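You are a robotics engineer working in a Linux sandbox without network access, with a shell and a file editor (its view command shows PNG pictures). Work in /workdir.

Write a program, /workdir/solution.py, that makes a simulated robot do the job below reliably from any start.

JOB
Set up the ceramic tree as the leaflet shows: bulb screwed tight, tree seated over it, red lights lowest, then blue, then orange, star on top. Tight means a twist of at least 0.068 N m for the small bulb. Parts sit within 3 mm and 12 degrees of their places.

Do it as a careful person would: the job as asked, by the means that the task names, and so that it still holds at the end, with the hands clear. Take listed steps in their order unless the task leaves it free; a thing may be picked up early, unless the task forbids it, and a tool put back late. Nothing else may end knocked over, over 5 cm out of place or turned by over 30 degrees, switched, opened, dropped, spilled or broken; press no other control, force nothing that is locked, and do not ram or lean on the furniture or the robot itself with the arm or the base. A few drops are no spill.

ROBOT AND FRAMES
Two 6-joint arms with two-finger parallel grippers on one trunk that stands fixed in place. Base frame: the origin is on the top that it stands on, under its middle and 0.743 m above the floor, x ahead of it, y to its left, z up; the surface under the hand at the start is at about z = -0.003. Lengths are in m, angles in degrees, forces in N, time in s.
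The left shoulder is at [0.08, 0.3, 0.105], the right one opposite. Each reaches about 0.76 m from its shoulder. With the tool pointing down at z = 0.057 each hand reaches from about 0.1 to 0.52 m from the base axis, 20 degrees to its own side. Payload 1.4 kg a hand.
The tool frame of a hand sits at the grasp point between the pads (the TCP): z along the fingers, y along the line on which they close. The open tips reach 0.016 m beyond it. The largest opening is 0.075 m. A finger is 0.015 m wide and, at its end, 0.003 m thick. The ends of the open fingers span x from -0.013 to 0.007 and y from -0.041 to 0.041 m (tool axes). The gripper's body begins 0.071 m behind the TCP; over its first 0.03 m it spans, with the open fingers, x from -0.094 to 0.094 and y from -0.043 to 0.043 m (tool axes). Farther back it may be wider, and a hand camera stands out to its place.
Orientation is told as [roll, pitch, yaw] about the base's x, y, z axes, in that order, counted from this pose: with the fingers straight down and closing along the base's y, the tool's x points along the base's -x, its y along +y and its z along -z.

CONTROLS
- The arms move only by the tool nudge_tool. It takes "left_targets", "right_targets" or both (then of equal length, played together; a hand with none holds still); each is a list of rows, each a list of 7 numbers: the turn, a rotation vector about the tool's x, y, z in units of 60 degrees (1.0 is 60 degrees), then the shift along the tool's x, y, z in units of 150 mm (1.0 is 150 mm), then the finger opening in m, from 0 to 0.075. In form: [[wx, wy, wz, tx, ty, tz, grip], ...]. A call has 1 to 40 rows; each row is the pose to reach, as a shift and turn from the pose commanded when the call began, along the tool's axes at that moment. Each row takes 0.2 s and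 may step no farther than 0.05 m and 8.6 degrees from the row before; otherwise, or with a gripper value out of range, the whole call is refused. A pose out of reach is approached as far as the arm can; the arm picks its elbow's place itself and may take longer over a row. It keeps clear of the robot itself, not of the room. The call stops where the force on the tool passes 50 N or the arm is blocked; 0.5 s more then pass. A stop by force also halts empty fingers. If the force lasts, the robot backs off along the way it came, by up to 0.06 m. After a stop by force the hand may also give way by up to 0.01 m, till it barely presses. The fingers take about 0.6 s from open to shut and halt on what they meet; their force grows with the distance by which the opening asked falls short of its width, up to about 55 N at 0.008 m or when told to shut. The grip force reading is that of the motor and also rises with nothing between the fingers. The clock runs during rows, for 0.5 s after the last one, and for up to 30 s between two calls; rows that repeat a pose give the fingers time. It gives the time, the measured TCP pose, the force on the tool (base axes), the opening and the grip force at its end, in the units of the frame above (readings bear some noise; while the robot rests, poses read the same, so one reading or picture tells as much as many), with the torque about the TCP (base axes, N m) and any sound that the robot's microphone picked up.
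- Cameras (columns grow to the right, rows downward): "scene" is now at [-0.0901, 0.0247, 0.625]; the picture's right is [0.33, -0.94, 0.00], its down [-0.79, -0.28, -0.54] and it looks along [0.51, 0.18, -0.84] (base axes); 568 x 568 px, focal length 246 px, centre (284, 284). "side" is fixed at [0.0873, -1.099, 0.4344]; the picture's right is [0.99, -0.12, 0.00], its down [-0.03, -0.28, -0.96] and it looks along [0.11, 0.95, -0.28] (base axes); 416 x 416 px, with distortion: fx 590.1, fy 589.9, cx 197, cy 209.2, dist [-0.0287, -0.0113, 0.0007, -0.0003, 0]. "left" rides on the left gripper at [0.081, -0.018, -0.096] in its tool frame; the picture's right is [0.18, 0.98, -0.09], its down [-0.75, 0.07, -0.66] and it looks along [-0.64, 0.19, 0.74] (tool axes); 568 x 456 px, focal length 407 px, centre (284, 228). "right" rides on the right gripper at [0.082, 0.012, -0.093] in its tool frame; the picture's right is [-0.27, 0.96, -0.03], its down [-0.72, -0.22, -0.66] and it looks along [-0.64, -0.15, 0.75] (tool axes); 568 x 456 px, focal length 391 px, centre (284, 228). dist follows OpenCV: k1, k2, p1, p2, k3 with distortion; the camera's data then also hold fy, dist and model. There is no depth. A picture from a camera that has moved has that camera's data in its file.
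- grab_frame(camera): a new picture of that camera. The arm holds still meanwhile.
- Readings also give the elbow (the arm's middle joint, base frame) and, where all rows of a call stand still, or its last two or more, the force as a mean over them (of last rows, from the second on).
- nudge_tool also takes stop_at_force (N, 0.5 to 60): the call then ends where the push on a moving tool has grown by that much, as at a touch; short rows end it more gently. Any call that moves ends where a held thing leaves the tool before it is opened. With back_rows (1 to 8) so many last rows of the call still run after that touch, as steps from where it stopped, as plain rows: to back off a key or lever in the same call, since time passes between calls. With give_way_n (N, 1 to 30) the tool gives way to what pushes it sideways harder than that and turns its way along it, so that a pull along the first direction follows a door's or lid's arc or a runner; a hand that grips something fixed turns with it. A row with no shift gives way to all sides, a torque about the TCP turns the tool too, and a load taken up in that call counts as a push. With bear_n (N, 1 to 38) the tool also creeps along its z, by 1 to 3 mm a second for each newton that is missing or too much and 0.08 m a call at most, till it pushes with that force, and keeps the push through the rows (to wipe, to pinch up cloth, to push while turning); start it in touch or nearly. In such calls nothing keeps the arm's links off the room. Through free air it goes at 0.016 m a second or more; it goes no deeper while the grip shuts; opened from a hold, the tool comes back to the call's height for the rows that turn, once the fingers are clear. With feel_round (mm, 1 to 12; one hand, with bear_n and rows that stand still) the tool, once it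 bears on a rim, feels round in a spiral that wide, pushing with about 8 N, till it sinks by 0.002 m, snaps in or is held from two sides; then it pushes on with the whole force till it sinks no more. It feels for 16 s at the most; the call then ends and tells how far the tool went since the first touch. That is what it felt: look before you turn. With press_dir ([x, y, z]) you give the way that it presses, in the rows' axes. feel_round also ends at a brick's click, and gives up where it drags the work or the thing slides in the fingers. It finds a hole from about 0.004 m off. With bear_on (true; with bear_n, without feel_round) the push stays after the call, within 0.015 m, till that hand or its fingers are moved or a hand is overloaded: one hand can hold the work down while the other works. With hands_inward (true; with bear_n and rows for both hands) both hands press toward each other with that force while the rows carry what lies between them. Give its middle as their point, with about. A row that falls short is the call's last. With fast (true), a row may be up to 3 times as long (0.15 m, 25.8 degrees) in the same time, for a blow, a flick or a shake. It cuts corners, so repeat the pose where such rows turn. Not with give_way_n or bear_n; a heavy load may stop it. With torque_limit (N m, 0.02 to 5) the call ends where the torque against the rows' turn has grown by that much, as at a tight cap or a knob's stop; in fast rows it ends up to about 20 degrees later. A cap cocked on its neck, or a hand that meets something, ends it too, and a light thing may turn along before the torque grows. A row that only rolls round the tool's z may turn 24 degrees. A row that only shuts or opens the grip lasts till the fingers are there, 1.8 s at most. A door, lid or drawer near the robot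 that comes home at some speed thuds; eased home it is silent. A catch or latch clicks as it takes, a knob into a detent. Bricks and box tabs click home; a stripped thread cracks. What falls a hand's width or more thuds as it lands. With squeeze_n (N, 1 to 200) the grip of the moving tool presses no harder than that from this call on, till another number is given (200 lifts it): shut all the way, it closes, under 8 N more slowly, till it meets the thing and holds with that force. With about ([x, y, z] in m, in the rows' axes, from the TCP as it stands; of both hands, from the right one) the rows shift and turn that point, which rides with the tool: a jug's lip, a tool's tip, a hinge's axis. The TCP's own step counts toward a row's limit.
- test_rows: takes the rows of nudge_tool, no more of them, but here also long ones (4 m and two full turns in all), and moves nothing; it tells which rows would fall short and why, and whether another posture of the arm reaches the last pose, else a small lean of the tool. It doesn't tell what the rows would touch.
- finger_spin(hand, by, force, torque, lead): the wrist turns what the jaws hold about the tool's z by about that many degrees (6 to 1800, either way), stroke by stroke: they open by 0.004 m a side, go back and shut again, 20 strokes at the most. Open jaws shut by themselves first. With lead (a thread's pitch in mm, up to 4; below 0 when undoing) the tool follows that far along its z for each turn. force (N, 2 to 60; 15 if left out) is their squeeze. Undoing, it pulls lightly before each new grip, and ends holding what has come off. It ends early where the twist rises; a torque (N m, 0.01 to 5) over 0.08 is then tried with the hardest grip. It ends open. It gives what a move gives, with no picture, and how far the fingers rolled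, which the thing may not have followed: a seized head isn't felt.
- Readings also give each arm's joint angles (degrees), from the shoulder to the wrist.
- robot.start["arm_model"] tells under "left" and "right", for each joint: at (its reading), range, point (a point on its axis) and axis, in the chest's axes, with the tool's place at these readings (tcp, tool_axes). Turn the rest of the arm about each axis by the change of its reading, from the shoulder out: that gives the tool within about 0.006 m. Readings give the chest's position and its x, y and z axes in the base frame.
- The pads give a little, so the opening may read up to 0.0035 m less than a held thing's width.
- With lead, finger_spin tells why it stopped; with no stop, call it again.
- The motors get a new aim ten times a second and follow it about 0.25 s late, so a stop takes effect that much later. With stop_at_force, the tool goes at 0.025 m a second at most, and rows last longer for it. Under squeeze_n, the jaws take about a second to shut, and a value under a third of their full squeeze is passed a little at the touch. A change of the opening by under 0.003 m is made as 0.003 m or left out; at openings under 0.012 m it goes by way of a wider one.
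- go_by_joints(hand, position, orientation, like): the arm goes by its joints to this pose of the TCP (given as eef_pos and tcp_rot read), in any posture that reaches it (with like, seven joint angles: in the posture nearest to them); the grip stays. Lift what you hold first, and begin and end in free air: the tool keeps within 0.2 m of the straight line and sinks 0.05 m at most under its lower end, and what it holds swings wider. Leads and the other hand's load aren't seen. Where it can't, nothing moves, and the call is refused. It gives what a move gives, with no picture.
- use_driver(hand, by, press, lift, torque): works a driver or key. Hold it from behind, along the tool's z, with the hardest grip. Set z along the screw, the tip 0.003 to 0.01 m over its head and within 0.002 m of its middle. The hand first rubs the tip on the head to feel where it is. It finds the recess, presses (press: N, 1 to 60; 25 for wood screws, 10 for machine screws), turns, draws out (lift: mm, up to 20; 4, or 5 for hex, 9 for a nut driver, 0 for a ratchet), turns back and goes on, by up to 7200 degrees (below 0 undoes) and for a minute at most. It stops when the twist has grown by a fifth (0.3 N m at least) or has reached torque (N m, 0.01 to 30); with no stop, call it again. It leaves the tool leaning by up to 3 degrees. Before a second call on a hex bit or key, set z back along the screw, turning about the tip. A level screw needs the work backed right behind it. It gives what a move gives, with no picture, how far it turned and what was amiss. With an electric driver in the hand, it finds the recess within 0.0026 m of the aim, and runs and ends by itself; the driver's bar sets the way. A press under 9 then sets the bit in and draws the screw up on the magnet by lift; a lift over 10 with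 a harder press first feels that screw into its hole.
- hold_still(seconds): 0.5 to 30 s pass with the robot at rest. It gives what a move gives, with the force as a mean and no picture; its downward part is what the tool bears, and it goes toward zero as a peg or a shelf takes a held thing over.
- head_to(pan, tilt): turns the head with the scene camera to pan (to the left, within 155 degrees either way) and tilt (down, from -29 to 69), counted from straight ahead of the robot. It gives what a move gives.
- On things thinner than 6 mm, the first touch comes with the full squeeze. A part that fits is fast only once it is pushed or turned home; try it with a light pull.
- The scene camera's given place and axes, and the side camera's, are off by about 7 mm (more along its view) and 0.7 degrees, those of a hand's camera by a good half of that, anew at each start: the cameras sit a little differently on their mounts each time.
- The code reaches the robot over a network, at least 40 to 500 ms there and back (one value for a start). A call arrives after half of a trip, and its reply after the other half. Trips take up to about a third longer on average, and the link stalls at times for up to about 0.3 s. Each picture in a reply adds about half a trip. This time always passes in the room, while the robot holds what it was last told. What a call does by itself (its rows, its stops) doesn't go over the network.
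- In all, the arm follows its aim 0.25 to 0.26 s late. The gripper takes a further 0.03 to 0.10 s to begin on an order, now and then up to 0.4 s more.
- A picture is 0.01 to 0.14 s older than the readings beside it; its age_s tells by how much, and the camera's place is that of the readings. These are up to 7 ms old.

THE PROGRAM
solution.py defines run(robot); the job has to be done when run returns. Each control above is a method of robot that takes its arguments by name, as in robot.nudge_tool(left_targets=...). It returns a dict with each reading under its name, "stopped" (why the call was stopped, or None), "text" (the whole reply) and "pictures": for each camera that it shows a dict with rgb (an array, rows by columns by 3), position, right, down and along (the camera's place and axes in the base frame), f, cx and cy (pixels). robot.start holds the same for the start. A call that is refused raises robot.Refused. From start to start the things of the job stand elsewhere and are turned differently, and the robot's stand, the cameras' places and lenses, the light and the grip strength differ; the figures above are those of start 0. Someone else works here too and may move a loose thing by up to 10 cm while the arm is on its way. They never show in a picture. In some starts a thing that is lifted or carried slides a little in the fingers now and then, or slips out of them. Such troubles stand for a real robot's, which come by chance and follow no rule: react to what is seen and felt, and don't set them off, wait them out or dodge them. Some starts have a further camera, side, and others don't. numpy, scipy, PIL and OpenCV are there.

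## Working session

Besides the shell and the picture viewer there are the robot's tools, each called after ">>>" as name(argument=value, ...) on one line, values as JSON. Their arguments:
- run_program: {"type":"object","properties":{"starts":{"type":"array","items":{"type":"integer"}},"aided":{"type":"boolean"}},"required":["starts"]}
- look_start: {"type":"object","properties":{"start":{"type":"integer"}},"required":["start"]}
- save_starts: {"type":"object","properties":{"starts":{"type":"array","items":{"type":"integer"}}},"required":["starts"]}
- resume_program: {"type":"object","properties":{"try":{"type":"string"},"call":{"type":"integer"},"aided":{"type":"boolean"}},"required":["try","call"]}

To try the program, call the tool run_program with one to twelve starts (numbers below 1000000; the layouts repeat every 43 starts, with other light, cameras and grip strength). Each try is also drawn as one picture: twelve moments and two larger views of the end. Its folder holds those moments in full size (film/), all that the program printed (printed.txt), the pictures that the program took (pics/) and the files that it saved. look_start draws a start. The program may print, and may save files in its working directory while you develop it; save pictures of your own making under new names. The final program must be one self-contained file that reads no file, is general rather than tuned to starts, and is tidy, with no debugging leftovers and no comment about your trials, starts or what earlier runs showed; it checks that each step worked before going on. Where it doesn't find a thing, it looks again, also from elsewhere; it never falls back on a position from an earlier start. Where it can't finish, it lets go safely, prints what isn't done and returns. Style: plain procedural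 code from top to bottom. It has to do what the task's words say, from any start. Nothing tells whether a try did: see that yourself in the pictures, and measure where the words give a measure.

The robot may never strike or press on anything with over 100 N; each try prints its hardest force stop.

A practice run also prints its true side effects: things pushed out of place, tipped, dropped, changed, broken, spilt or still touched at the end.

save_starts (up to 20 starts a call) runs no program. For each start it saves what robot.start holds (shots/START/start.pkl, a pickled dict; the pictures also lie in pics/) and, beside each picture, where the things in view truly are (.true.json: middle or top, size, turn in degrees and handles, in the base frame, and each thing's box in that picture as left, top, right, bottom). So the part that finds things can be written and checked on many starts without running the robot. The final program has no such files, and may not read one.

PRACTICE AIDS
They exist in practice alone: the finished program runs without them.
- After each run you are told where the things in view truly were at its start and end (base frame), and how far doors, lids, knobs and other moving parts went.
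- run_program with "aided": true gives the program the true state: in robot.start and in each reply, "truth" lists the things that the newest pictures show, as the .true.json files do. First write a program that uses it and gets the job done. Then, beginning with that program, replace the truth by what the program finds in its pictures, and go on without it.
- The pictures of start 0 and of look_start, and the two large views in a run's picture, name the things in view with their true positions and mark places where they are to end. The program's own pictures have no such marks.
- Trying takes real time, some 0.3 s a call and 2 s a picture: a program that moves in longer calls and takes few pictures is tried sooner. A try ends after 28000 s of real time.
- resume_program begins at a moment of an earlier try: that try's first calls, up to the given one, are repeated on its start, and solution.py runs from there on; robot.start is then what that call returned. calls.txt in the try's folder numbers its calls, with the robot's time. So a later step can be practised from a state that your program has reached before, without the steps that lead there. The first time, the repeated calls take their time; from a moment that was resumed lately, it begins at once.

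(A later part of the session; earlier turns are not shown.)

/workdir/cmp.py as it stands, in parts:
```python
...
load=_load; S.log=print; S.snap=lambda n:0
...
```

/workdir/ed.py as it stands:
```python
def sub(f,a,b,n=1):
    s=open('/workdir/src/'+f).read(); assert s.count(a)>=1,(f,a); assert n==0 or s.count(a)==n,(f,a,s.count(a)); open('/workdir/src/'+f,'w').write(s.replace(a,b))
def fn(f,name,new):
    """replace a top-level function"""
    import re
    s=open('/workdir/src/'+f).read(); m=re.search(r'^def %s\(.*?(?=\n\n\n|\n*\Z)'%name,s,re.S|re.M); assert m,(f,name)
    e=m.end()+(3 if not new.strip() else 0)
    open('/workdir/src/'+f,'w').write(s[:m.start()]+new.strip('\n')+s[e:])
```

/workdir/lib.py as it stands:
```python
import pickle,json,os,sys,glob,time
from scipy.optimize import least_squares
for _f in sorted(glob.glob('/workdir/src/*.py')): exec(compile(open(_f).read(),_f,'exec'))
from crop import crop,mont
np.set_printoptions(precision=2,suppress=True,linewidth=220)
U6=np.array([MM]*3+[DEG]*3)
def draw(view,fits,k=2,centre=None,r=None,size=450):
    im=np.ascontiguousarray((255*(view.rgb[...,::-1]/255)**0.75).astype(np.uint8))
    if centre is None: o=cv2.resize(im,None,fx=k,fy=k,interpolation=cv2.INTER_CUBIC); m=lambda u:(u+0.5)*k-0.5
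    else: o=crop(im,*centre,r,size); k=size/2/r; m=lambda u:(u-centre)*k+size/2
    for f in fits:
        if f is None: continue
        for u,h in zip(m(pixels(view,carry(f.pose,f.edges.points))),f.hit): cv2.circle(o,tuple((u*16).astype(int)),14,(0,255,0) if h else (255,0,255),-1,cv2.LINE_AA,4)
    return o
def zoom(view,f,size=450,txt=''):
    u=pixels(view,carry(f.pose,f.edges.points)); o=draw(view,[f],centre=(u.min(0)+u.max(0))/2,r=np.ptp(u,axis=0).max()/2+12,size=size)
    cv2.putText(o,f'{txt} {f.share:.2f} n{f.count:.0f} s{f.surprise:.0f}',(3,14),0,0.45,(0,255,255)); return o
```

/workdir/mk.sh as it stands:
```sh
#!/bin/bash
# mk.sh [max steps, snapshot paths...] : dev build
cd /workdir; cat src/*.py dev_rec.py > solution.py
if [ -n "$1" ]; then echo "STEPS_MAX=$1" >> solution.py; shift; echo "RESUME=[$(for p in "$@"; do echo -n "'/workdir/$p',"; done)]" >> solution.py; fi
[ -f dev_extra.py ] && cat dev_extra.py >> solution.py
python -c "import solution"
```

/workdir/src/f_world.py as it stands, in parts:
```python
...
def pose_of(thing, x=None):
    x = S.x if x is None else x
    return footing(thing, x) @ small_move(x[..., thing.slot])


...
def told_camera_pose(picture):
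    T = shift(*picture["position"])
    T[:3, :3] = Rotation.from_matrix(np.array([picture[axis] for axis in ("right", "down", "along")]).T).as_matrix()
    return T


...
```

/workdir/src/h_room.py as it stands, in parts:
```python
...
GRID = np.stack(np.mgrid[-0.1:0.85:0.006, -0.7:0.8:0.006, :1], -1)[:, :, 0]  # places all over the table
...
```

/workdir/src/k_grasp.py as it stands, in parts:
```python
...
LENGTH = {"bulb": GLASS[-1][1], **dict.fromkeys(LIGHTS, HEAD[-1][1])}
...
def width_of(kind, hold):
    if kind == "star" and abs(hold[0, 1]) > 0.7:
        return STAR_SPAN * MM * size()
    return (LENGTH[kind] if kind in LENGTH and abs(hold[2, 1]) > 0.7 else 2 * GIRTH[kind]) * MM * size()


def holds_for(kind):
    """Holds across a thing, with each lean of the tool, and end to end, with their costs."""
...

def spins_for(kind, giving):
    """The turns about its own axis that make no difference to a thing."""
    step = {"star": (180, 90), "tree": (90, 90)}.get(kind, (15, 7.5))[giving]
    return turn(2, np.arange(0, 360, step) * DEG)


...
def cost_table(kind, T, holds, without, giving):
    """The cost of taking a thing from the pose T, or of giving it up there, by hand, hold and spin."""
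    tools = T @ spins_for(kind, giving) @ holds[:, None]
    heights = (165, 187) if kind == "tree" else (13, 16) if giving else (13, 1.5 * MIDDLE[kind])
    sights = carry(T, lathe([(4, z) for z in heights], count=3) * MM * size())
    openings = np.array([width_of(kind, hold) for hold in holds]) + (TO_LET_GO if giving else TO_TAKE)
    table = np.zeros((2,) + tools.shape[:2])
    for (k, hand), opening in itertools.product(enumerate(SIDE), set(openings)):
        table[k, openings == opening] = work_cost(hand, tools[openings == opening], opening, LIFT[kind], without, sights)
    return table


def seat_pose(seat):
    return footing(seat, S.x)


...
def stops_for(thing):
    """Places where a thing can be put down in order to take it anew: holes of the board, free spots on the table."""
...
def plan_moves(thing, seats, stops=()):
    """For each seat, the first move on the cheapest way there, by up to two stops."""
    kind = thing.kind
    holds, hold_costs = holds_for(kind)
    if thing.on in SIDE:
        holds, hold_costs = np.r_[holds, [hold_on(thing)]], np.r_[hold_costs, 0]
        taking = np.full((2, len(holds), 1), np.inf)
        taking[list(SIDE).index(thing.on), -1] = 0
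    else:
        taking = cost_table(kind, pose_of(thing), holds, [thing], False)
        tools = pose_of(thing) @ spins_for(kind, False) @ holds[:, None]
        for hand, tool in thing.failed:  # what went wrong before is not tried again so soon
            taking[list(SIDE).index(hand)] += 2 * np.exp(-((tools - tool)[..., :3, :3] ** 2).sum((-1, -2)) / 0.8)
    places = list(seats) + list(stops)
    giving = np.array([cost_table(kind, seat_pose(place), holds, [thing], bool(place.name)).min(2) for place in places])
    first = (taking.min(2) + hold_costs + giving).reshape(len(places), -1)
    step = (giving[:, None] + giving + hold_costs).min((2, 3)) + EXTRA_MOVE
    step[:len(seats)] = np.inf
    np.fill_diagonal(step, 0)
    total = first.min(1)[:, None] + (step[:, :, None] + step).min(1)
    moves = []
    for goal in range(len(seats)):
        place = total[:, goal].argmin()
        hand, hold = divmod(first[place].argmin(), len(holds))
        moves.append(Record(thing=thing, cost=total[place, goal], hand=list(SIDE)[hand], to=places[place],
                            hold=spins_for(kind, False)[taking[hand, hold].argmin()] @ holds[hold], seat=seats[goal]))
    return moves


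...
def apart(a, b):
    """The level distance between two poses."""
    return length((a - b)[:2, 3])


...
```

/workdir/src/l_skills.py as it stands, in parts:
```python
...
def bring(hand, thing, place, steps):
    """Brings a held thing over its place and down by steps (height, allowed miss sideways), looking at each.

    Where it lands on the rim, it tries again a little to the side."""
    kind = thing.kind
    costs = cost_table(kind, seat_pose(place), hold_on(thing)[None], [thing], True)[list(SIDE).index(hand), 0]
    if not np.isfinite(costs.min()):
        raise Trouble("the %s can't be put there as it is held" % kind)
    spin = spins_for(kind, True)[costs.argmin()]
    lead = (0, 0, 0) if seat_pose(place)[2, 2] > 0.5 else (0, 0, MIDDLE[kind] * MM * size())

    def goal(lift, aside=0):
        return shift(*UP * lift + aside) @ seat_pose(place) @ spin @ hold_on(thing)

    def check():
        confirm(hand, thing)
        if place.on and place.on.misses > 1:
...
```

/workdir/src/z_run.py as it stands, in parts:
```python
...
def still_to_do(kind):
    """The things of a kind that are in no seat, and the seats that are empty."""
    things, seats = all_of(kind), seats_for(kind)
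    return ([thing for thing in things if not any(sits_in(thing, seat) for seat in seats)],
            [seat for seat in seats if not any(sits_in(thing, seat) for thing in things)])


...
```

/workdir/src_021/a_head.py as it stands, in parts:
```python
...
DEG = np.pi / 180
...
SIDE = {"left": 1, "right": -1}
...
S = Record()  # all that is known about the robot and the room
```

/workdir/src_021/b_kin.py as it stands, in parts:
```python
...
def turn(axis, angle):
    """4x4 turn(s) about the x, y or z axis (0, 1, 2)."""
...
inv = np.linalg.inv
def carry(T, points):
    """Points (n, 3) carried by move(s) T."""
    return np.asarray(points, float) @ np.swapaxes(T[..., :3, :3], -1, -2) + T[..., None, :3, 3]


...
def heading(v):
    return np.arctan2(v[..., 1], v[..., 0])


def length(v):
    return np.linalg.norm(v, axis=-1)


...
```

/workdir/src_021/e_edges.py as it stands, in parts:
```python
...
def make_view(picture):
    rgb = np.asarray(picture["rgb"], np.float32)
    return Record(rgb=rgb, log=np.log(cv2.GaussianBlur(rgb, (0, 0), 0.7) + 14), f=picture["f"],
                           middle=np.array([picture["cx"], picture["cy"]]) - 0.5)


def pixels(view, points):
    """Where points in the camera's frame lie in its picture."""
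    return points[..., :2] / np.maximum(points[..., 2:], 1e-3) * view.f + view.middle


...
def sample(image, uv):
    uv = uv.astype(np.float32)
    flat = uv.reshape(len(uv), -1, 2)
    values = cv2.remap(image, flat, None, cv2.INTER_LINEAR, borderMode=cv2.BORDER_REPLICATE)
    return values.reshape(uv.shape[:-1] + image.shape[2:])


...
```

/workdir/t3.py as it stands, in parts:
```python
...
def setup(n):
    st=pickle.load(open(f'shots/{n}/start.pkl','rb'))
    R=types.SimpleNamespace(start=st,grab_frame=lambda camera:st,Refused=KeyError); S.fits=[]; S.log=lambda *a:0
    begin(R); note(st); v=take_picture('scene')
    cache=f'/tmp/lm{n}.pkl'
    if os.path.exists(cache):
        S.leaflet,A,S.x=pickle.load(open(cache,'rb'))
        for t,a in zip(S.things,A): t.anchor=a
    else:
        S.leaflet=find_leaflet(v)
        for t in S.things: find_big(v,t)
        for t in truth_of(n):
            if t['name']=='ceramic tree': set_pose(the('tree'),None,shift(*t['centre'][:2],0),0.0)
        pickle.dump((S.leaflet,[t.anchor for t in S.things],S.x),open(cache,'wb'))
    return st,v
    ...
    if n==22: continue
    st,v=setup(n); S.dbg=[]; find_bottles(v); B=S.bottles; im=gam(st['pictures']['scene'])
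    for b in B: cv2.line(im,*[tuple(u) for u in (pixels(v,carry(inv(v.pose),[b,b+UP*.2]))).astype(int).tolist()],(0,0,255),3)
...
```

View /workdir/runs/022_start7/film.png

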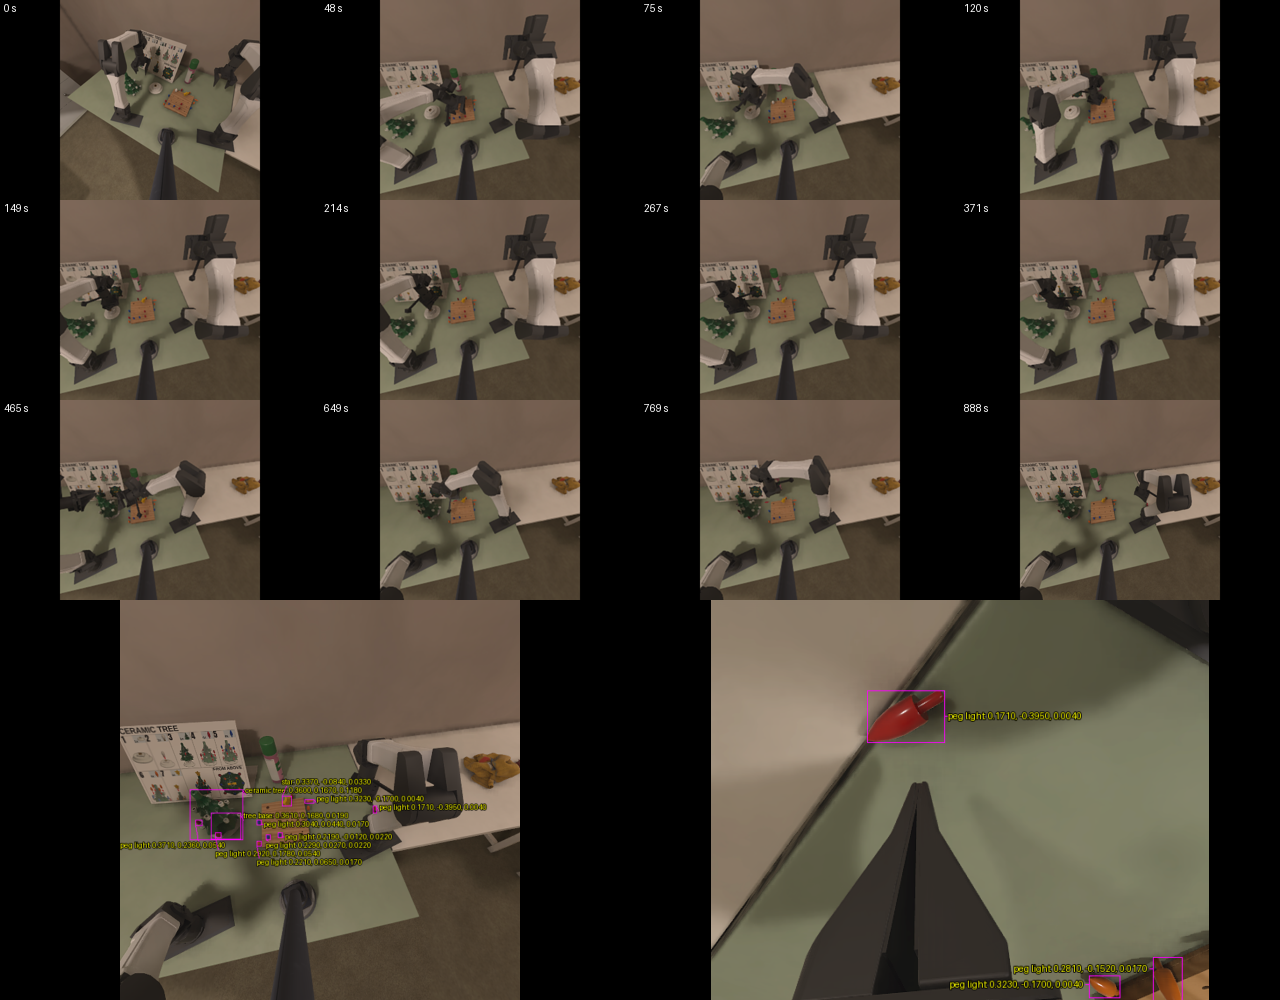

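```bash
cd /workdir && cat cmp.py && sed -n 42,60p dev_rec.py && ls runs/022_start7
```

```text
# compare the last snapshot of each run with the true start places (rigid alignment)
from lib import *
exec(open('dev_rec.py').read().split('_take=take_picture')[0])
load=_load; S.log=print; S.snap=lambda n:0
CZ={'star':30.8,'bulb':26.6,'tree':93.5,'base':21.5,'board':7.6}
def truth_of(n):
    tr={}
    for f in glob.glob(f'shots/{n%43}/pics/*.true.json'):
        for t in json.load(open(f))['things']: tr[tuple(t['centre'])]=t
    return list(tr.values())
if __name__=='__main__':
  for d in sorted(glob.glob(f'runs/{sys.argv[1]}*')):
    sn=sorted(glob.glob(d+'/snap*'))
    if not sn: print(d,'no snap'); continue
    _load(sn[0]); tr=truth_of(int(d.split('start')[1])); C=np.array([t['centre'] for t in tr])
    P=np.array([spot_on(t,(0,0,CZ.get(t.kind,19.4))) for t in S.things]); j=length(P[None]-C[:,None]).argmin(1); ok=length(P[j]-C)<0.025
    r=least_squares(lambda v:(carry(small_move(v),P[j[ok]])-C[ok]).ravel()/MM,np.zeros(6),loss='soft_l1'); e=length(carry(small_move(r.x),P[j])-C)/MM
    s=[t['size'][2]/.187 for t in tr if t['name']=='ceramic tree']
    print(d[5:],'missing',missing(),'tilt',r.x[3:5]/DEG,'s',(size()/np.array(s)).round(3),'err',e.round().astype(int).tolist(),'bottles',len(S.bottles))
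    for a in d['arm'].values(): a['view']={**a['view'],'rgb':np.zeros(a['view']['rgb'].shape[:2]+(0,)),'log':None}
    pickle.dump(d,open('snap_%04d.pkl'%REC.n,'wb'))
def _load(path):
    vars(S).update(vars(_back(pickle.load(open(path,'rb')),{}))); S.numbers=itertools.count(1000); S.fits=[]; vars(S).setdefault('ghosts',[]); S.bottles=[b if isinstance(b,Record) else Record(foot=b,radius=.037) for b in S.bottles]
_take=take_picture; _LAST=[]
def _flush():
    if _LAST:
        v,n=_LAST.pop(); k=1.5; im=np.ascontiguousarray((255*(v.rgb[...,::-1]/255)**0.75).astype(np.uint8)); o=cv2.resize(im,None,fx=k,fy=k,interpolation=cv2.INTER_CUBIC)
        for f in getattr(v,'drawn',{}).values():
            if f is not None:
                for u,h in zip((pixels(v,carry(f.pose,f.edges.points))+.5)*k-.5,f.hit): cv2.circle(o,tuple((np.clip(u,-99,2000)*16).astype(int).tolist()),12,(0,255,0) if h else (255,0,255),-1,cv2.LINE_AA,4)
        if v.camera=='scene':
            for b in S.bottles: cv2.polylines(o,[(pixels(v,carry(inv(v.pose),lathe([(b.radius+.02,z)],b.foot)))*k).astype(np.int32) for z in (0,.23)],True,(0,0,255),1)
            if S.leaflet is not None: cv2.polylines(o,[(pixels(v,carry(inv(v.pose)@S.leaflet,LEAFLET[0].corners))*k).astype(np.int32)],True,(255,255,0))
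        if S.at_work and S.at_work[1] in S.things: t=S.at_work[1]; open('at.txt','a').write('%d %d %d\n'%(n,*np.clip(pixels(v,point_of(inv(v.pose),spot_on(t,(0,0,MIDDLE[t.kind]*.6)))),0,568)))
        cv2.putText(o,'%d %s'%(n,v.camera),(3,18),0,0.7,(0,255,255),2); cv2.imwrite('v%03d.jpg'%n,o,[1,88])
    S.fits=[]
def take_picture(camera):
    _flush(); v=_take(camera); v.drawn={}; _LAST.append((v,REC.pics)); return v
at.txt
calls.txt
film
film.png
log.txt
pics
printed.txt
rec.bin
snap_0431.pkl
snap_0460.pkl
snap_0501.pkl
snap_0522.pkl
solution.py
v001.jpg
v002.jpg
v003.jpg
v004.jpg
v005.jpg
v006.jpg
v007.jpg
v008.jpg
v009.jpg
v010.jpg
v011.jpg
v012.jpg
v013.jpg
v014.jpg
v015.jpg
v016.jpg
v017.jpg
v018.jpg
v019.jpg
v020.jpg
v021.jpg
v022.jpg
v023.jpg
v024.jpg
v025.jpg
```

```bash
cd /workdir && export OMP_NUM_THREADS=1 OPENBLAS_NUM_THREADS=1 && cat > t15.py <<'E'
from cmp import *
import time
load('runs/022_start7/snap_0501.pkl')
t=[t for t in S.things if t.number==1018][0]
print(pose_of(t).round(3)); loose,seats=still_to_do('red'); print([s.name for s in seats], seat_pose(seats[0])[:3,3])
print([(b.foot,b.radius) for b in S.bottles])
holds,hc=holds_for('red')
tk=cost_table('red',pose_of(t),holds,[t],False).min(2); gv=cost_table('red',seat_pose(seats[0]),holds,[t],True).min(2)
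np.set_printoptions(linewidth=200,precision=1,suppress=True)
for k in (0,1):
  print('take',tk[k,:135].reshape(5,27).min(0)); print('give',gv[k,:135].reshape(5,27).min(0))
for i in range(4):
  t0=time.time(); st=stops_for(t); m=plan_moves(t,seats,st)[0]; print(len(st),m.cost,m.hand,seat_pose(m.to)[:3,3]*1000,width_of('red',m.hold),time.time()-t0)
for s in st:
  if s.on:
    g=cost_table('red',seat_pose(s),holds,[t],False).min(2)
    print(seat_pose(s)[:3,3]*1000,(g+tk+hc).min(),(g+gv+hc).min())
E
python t15.py
```

```text
[[ 0.24 -0.2   0.95  0.2 ]
 [ 0.75 -0.58 -0.31 -0.24]
 [ 0.62  0.79  0.01  0.  ]
 [ 0.    0.    0.    1.  ]]
[('red', 3)] [0.35 0.1  0.03]
[(array([ 0.48, -0.09, -0.  ]), 0.037), (array([ 0.6 , -0.11, -0.  ]), 0.037)]
take [ inf 40.5 55.5 54.2  inf  inf  inf  inf  inf  inf  inf  inf  inf  inf  inf  inf  inf  inf  inf  inf  inf  inf  inf  inf  inf  inf  inf]
give [ inf  inf  inf  inf  inf  inf  inf 43.6  0.2  2.8  inf  inf  inf  0.3  1.7 35.4  1.   0.1  2.2  inf  inf  inf  inf  inf  inf  inf  inf]
take [ inf 39.7 38.7 37.3 35.5 36.  36.5 36.8  inf  inf  inf  inf  inf  inf  inf  inf  inf  inf  inf  inf  inf  inf 56.1 53.7 71.4  inf  inf]
give [ inf  inf  inf  inf  inf  inf  inf  1.8  0.1  0.  45.5  inf  inf  inf 71.8 21.5  2.9 26.8 44.9  inf  inf  inf  inf  inf  inf  inf  inf]
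34 10.35436105246692 right [ 175.4 -357.9    3.3] 0.03823499726231303 8.39135456085205
34 10.354364753335645 right [ 283.  -300.6    3.3] 0.03823499726231303 8.417526483535767
34 10.354363731966805 right [ 314.  -282.     3.3] 0.03823499726231303 8.107611656188965
34 10.354380704686186 right [ 267.7 -283.4    3.3] 0.03823499726231303 8.090993165969849
[268.3  18.4   1.3] inf 0.9213073444159519
[308.4   8.4   1.3] inf 0.9213071098536207
[258.3 -21.6   1.3] inf 0.921307092014914
[298.3 -31.7   1.3] inf 0.9213071301547913
[208.2 -51.6   1.2] inf 0.921307100575421
[248.2 -61.7   1.2] inf 0.9213071664366423
[288.3 -71.7   1.2] inf 0.921307304886962
[198.1 -91.7   1.2] inf 0.9213071515624709
[ 238.2 -101.7    1.2] inf 0.921307294707679
[ 278.2 -111.8    1.2] inf 1.0829681815547245
```

```bash
cd /workdir && export OMP_NUM_THREADS=1 OPENBLAS_NUM_THREADS=1 && python - <<'E'
from ed import *
fn('src/k_grasp.py','spins_for','''def spins_for(kind, T, giving):
    """The turns about its own axis that make no difference to a thing at the pose T; the first one levels it."""
    step = {"star": (180, 90), "tree": (90, 90)}.get(kind, (15, 7.5))[giving]
    return turn(2, heading(T[2]) * (kind in LENGTH) + np.arange(0, 360, step) * DEG)
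''')
sub('src/k_grasp.py','tools = T @ spins_for(kind, giving) @','tools = T @ spins_for(kind, T, giving) @')
sub('src/k_grasp.py','''    holds, hold_costs = holds_for(kind)
    if thing.on in SIDE:''','''    holds, hold_costs = holds_for(kind)
    spins = spins_for(kind, pose_of(thing), False)
    if thing.on in SIDE:''')
sub('src/k_grasp.py','tools = pose_of(thing) @ spins_for(kind, False) @ holds','tools = pose_of(thing) @ spins @ holds')
sub('src/k_grasp.py','hold=spins_for(kind, False)[taking','hold=spins[taking')
sub('src/k_grasp.py','''    step = (giving[:, None] + giving''','''    first += [[0 if place.name else 2 * apart(seat_pose(place), pose_of(thing))] for place in places]
    step = (giving[:, None] + giving''')
sub('src/l_skills.py','spins_for(kind, True)[','spins_for(kind, seat_pose(place), True)[')
E
grep -n "spins_for" src/*.py; python t15.py | head -14; cat t14.py | head -30; ls shots
```

```text
src/k_grasp.py:37:def spins_for(kind, giving):
src/k_grasp.py:65:    tools = T @ spins_for(kind, giving) @ holds[:, None]
src/k_grasp.py:123:        tools = pose_of(thing) @ spins_for(kind, False) @ holds[:, None]
src/k_grasp.py:138:                            hold=spins_for(kind, False)[taking[hand, hold].argmin()] @ holds[hold], seat=seats[goal]))
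src/l_skills.py:169:    spin = spins_for(kind, True)[costs.argmin()]
[[ 0.24 -0.2   0.95  0.2 ]
 [ 0.75 -0.58 -0.31 -0.24]
 [ 0.62  0.79  0.01  0.  ]
 [ 0.    0.    0.    1.  ]]
[('red', 3)] [0.35 0.1  0.03]
[(array([ 0.48, -0.09, -0.  ]), 0.037), (array([ 0.6 , -0.11, -0.  ]), 0.037)]
take [ inf 40.5 55.5 54.2  inf  inf  inf  inf  inf  inf  inf  inf  inf  inf  inf  inf  inf  inf  inf  inf  inf  inf  inf  inf  inf  inf  inf]
give [ inf  inf  inf  inf  inf  inf  inf 43.6  0.2  2.8  inf  inf  inf  0.3  1.7 35.4  1.   0.1  2.2  inf  inf  inf  inf  inf  inf  inf  inf]
take [ inf 39.7 38.7 37.3 35.5 36.  36.5 36.8  inf  inf  inf  inf  inf  inf  inf  inf  inf  inf  inf  inf  inf  inf 56.1 53.7 71.4  inf  inf]
give [ inf  inf  inf  inf  inf  inf  inf  1.8  0.1  0.  45.5  inf  inf  inf 71.8 21.5  2.9 26.8 44.9  inf  inf  inf  inf  inf  inf  inf  inf]
34 10.35436105246692 right [ 175.4 -357.9    3.3] 0.03823499726231303 9.32735276222229
34 10.354364753335645 right [ 283.  -300.6    3.3] 0.03823499726231303 9.679500579833984
34 10.354363731966805 right [ 314.  -282.     3.3] 0.03823499726231303 9.974030256271362
34 10.354380704686186 right [ 267.7 -283.4    3.3] 0.03823499726231303 10.258682250976562
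from t3 import *
ims=[]
def show(n,v,B):
    for b in B:
        im=np.ascontiguousarray((255*(v.rgb[...,::-1]/255)**0.75).astype(np.uint8)); im=cv2.resize(im,None,fx=2,fy=2)
        cv2.polylines(im,[(pixels(v,carry(inv(v.pose),lathe([(b.radius+.018,z)],b.foot)))*2).astype(np.int32) for z in (0,.23)],True,(0,0,255),1)
        c=pixels(v,point_of(inv(v.pose),b.foot+UP*.05))*2; im=cv2.getRectSubPix(im,(190,190),tuple(np.clip(c,0,1130).tolist())); cv2.putText(im,'%s %d,%d'%(n,*b.foot[:2]*100),(2,12),0,.45,(0,255,255)); ims.append(im)
for n in range(30):
    if n==22: continue
    st,v=setup(n); find_bottles(v); show(n,v,S.bottles)
while len(ims)%7: ims.append(ims[0]*0)
cv2.imwrite('view/a.png',np.vstack([np.hstack(ims[i:i+7]) for i in range(0,len(ims),7)]))
0
1
10
11
12
13
14
15
16
17
18
19
2
20
21
23
24
25
26
27
28
29
3
4
5
6
7
8
9Traceback (most recent call last):
  File "<stdin>", line 2, in <module>
  File "/workdir/ed.py", line 6, in fn
    s=open('/workdir/src/'+f).read(); m=re.search(r'^def %s\(.*?(?=\n\n\n|\n*\Z)'%name,s,re.S|re.M); assert m,(f,name)
      ~~~~^^^^^^^^^^^^^^^^^^^
FileNotFoundError: [Errno 2] No such file or directory: '/workdir/src/src/k_grasp.py'
```

```bash
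cd /workdir && export OMP_NUM_THREADS=1 OPENBLAS_NUM_THREADS=1 && grep -n "spins_for" src/*.py && python - <<'E'
from ed import *
fn('k_grasp.py','spins_for','''def spins_for(kind, T, giving):
    """The turns about its own axis that make no difference to a thing at the pose T; the first one levels it."""
    step = {"star": (180, 90), "tree": (90, 90)}.get(kind, (15, 7.5))[giving]
    return turn(2, heading(T[2]) * (kind in LENGTH) + np.arange(0, 360, step) * DEG)''')
sub('k_grasp.py','tools = T @ spins_for(kind, giving) @','tools = T @ spins_for(kind, T, giving) @')
sub('k_grasp.py','''    holds, hold_costs = holds_for(kind)
    if thing.on in SIDE:''','''    holds, hold_costs = holds_for(kind)
    spins = spins_for(kind, pose_of(thing), False)
    if thing.on in SIDE:''')
sub('k_grasp.py','tools = pose_of(thing) @ spins_for(kind, False) @ holds','tools = pose_of(thing) @ spins @ holds')
sub('k_grasp.py','hold=spins_for(kind, False)[taking','hold=spins[taking')
sub('k_grasp.py','''    step = (giving[:, None] + giving''','''    first += [[0 if place.name else 2 * apart(seat_pose(place), pose_of(thing))] for place in places]
    step = (giving[:, None] + giving''')
sub('l_skills.py','spins_for(kind, True)[','spins_for(kind, seat_pose(place), True)[')
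E
grep -n "spins_for" src/*.py; sed -n 34,44p src/k_grasp.py; python t15.py | head -14
```

```text
src/k_grasp.py:37:def spins_for(kind, giving):
src/k_grasp.py:65:    tools = T @ spins_for(kind, giving) @ holds[:, None]
src/k_grasp.py:123:        tools = pose_of(thing) @ spins_for(kind, False) @ holds[:, None]
src/k_grasp.py:138:                            hold=spins_for(kind, False)[taking[hand, hold].argmin()] @ holds[hold], seat=seats[goal]))
src/l_skills.py:169:    spin = spins_for(kind, True)[costs.argmin()]
src/k_grasp.py:37:def spins_for(kind, T, giving):
src/k_grasp.py:65:    tools = T @ spins_for(kind, T, giving) @ holds[:, None]
src/k_grasp.py:117:    spins = spins_for(kind, pose_of(thing), False)
src/l_skills.py:169:    spin = spins_for(kind, seat_pose(place), True)[costs.argmin()]
    return np.array(holds), np.array(costs)


def spins_for(kind, T, giving):
    """The turns about its own axis that make no difference to a thing at the pose T; the first one levels it."""
    step = {"star": (180, 90), "tree": (90, 90)}.get(kind, (15, 7.5))[giving]
    return turn(2, heading(T[2]) * (kind in LENGTH) + np.arange(0, 360, step) * DEG)


def work_cost(hand, tools, opening, lift, without, sights):
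    """What it costs to go down to, and up from, each pose of the tool, while seeing some points."""
[[ 0.24 -0.2   0.95  0.2 ]
 [ 0.75 -0.58 -0.31 -0.24]
 [ 0.62  0.79  0.01  0.  ]
 [ 0.    0.    0.    1.  ]]
[('red', 3)] [0.35 0.1  0.03]
[(array([ 0.48, -0.09, -0.  ]), 0.037), (array([ 0.6 , -0.11, -0.  ]), 0.037)]
take [ inf 48.8 47.8  inf 61.3  inf  inf  inf  inf  inf  inf  inf  inf  inf  inf  inf  inf  inf  inf  inf  inf  inf  inf  inf  inf  inf  inf]
give [ inf  inf  inf  inf  inf  inf  inf 53.   0.2  3.   inf  inf  inf  0.3  1.4  7.2  1.   0.1  4.1  inf  inf  inf  inf  inf  inf  inf  inf]
take [ inf 16.   0.1  0.1  0.   0.   0.1  0.5  inf  inf  inf  inf  inf  inf  inf  inf  inf  inf  inf  inf  inf  inf 61.  61.3 91.8  inf  inf]
give [ inf  inf  inf  inf  inf  inf  inf  1.1  0.1  0.   inf  inf  inf  inf 56.5 38.2  5.6 45.6  inf  inf  inf  inf  inf  inf  inf  inf  inf]
34 3.4880673513710816 right [349.5 100.3  34. ] 0.012219432114759838 11.412302017211914
34 3.4880673513710816 right [349.5 100.3  34. ] 0.012219432114759838 11.364682674407959
34 3.4880673513710816 right [349.5 100.3  34. ] 0.012219432114759838 10.391236543655396
34 3.4880673513710816 right [349.5 100.3  34. ] 0.012219432114759838 10.358540534973145
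```

```bash
cd /workdir && export OMP_NUM_THREADS=1 OPENBLAS_NUM_THREADS=1 && cat t3.py | head -20; cat > t16.py <<'E'
from lib import *
import pickle
ims=[]
for n in range(30):
    if n==22: continue
    st=pickle.load(open(f'shots/{n}/start.pkl','rb')); p=st['pictures']['scene']; v=make_view(p); v.pose=told_camera_pose(p)
    pts=carry(inv(v.pose),GRID); im=sample(v.rgb,pixels(v,pts)); im=np.ascontiguousarray((255*(im[::-1,::-1,::-1]/255)**.75).astype(np.uint8))
    m=((GRID[...,0]>0.14)&(length(GRID)<0.5))[::-1,::-1].astype(np.uint8)
    c,_=cv2.findContours(m.copy(),0,1); cv2.drawContours(im,c,-1,(0,0,255)); cv2.putText(im,str(n),(2,12),0,.45,(0,255,255)); ims.append(im)
while len(ims)%5: ims.append(ims[0]*0)
cv2.imwrite('view/a.png',np.vstack([np.hstack(ims[i:i+5]) for i in range(0,len(ims),5)]))
E
python t16.py; ./mk.sh 3 runs/021_start7/snap_0431.pkl runs/021_start21/snap_1147.pkl
```

```text
from rp import *
import types
def setup(n):
    st=pickle.load(open(f'shots/{n}/start.pkl','rb'))
    R=types.SimpleNamespace(start=st,grab_frame=lambda camera:st,Refused=KeyError); S.fits=[]; S.log=lambda *a:0
    begin(R); note(st); v=take_picture('scene')
    cache=f'/tmp/lm{n}.pkl'
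    if os.path.exists(cache):
        S.leaflet,A,S.x=pickle.load(open(cache,'rb'))
        for t,a in zip(S.things,A): t.anchor=a
    else:
        S.leaflet=find_leaflet(v)
        for t in S.things: find_big(v,t)
        for t in truth_of(n):
            if t['name']=='ceramic tree': set_pose(the('tree'),None,shift(*t['centre'][:2],0),0.0)
        pickle.dump((S.leaflet,[t.anchor for t in S.things],S.x),open(cache,'wb'))
    return st,v
if __name__=='__main__':
  ims=[]
  for n in range(30):
```

View /workdir/view/a.png

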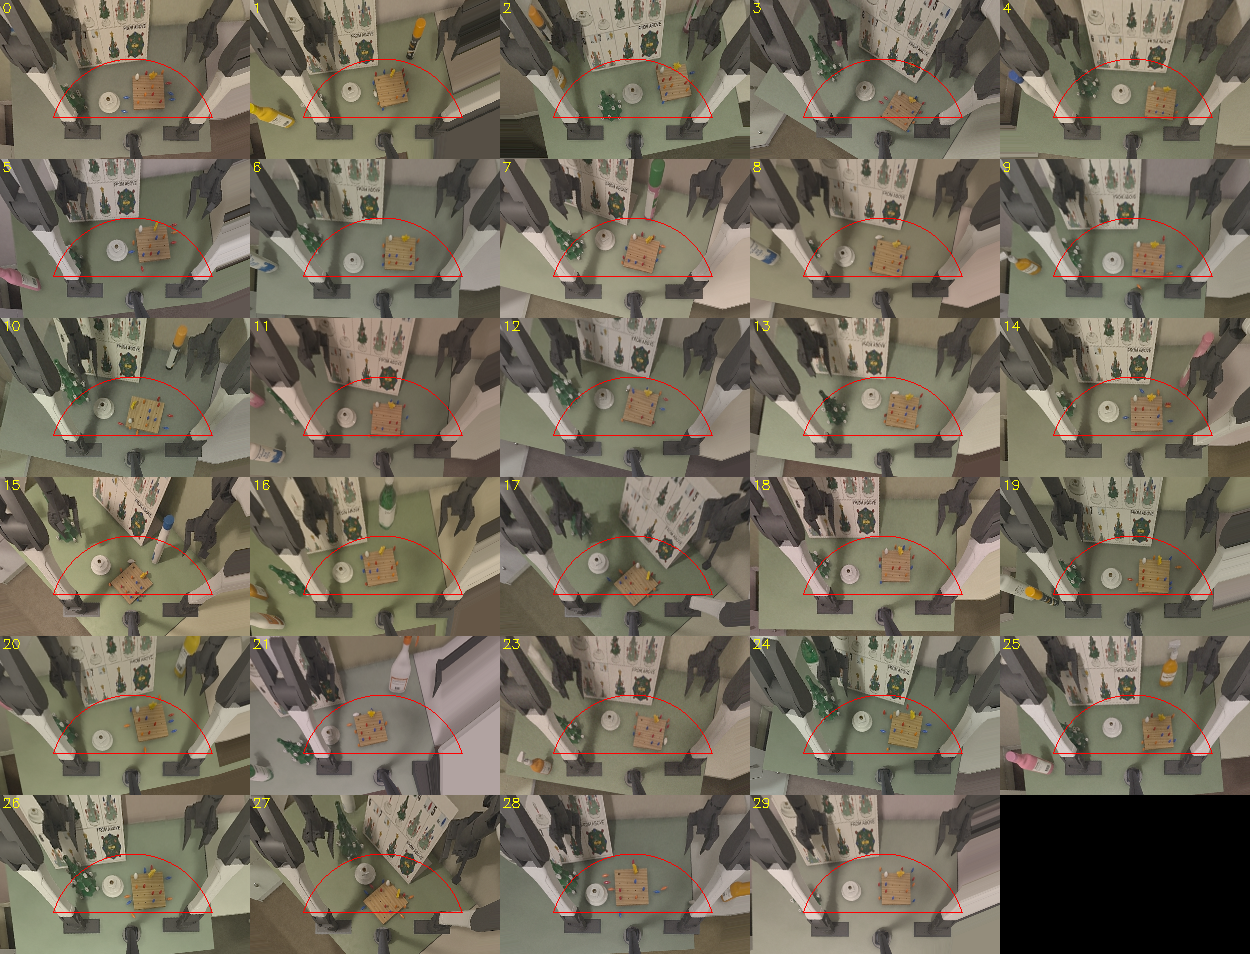

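>>> resume_program(try="021_start21", call=1147)

```text
start 21: the program ran to its end; ended at 2687 s after 501 calls; force stops 0; side effects: tree orange3 is still touched; picture: runs/023_start21/film.png
truly, at the start (base frame, m): tree base middle [0.265, 0.322, 0.011], turned -166.0 degrees; ceramic tree middle [0.146, 0.487, 0.081], turned 71.0 degrees; peg light middle [0.267, 0.126, 0.014], turned 4.0 degrees; peg light middle [0.236, 0.077, 0.014], turned 131.0 degrees; peg light middle [0.316, 0.095, 0.014], turned -123.0 degrees; peg light middle [0.294, 0.006, 0.014], turned -120.0 degrees; peg light middle [0.285, 0.046, 0.014], turned -76.0 degrees; peg light middle [0.227, 0.117, 0.014], turned 108.0 degrees; peg light middle [0.334, 0.015, 0.014], turned 35.0 degrees; peg light middle [0.41, 0.065, 0.009], turned 115.0 degrees; peg light middle [0.329, -0.023, 0.009], turned 140.0 degrees; peg light middle [0.194, 0.143, 0.009], turned -141.0 degrees; peg light middle [0.278, 0.163, 0.009], turned -2.0 degrees; peg light middle [0.33, 0.203, -0.004], turned -166.0 degrees; star middle [0.374, 0.066, 0.025], turned 90.0 degrees; small bulb middle [0.391, 0.155, 0.0], turned -32.0 degrees
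truly, at the end (base frame, m): tree base middle [0.265, 0.323, 0.011], turned -165.0 degrees; ceramic tree middle [0.265, 0.323, 0.11], turned 14.0 degrees; peg light middle [0.301, 0.383, 0.046], turned 64.0 degrees; peg light middle [0.23, 0.264, 0.046], turned -157.0 degrees; peg light middle [0.205, 0.359, 0.046], turned -161.0 degrees; peg light middle [0.325, 0.288, 0.046], turned -15.0 degrees; peg light middle [0.319, 0.337, 0.09], turned 19.0 degrees; peg light middle [0.252, 0.377, 0.09], turned -81.0 degrees; peg light middle [0.279, 0.269, 0.09], turned 30.0 degrees; peg light middle [0.211, 0.31, 0.09], turned -17.0 degrees; peg light middle [0.23, 0.344, 0.134], turned -168.0 degrees; peg light middle [0.3, 0.302, 0.134], turned -80.0 degrees; peg light middle [0.286, 0.358, 0.134], turned 141.0 degrees; peg light middle [0.244, 0.294, 0.156], turned 137.0 degrees; star middle [0.374, 0.065, 0.025], turned 90.0 degrees; small bulb middle [0.265, 0.323, 0.046], turned -107.0 degrees
Mishap: the orange does not go into its place
Mishap: the orange does not go into its place
Mishap: the orange does not go into its place
.py", line 2700, in run
    try: _run(REC)
         ~~~~^^^^^
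  File "solution.py", line 2607, in run
    S.snap("next")  # DEV
    ~~~~~~^^^^^^^^
  File "solution.py", line 2697, in snap
    if left[0]<0: raise SystemError('enough')
                  ^^^^^^^^^^^^^^^^^^^^^^^^^^^
SystemError: enough
```

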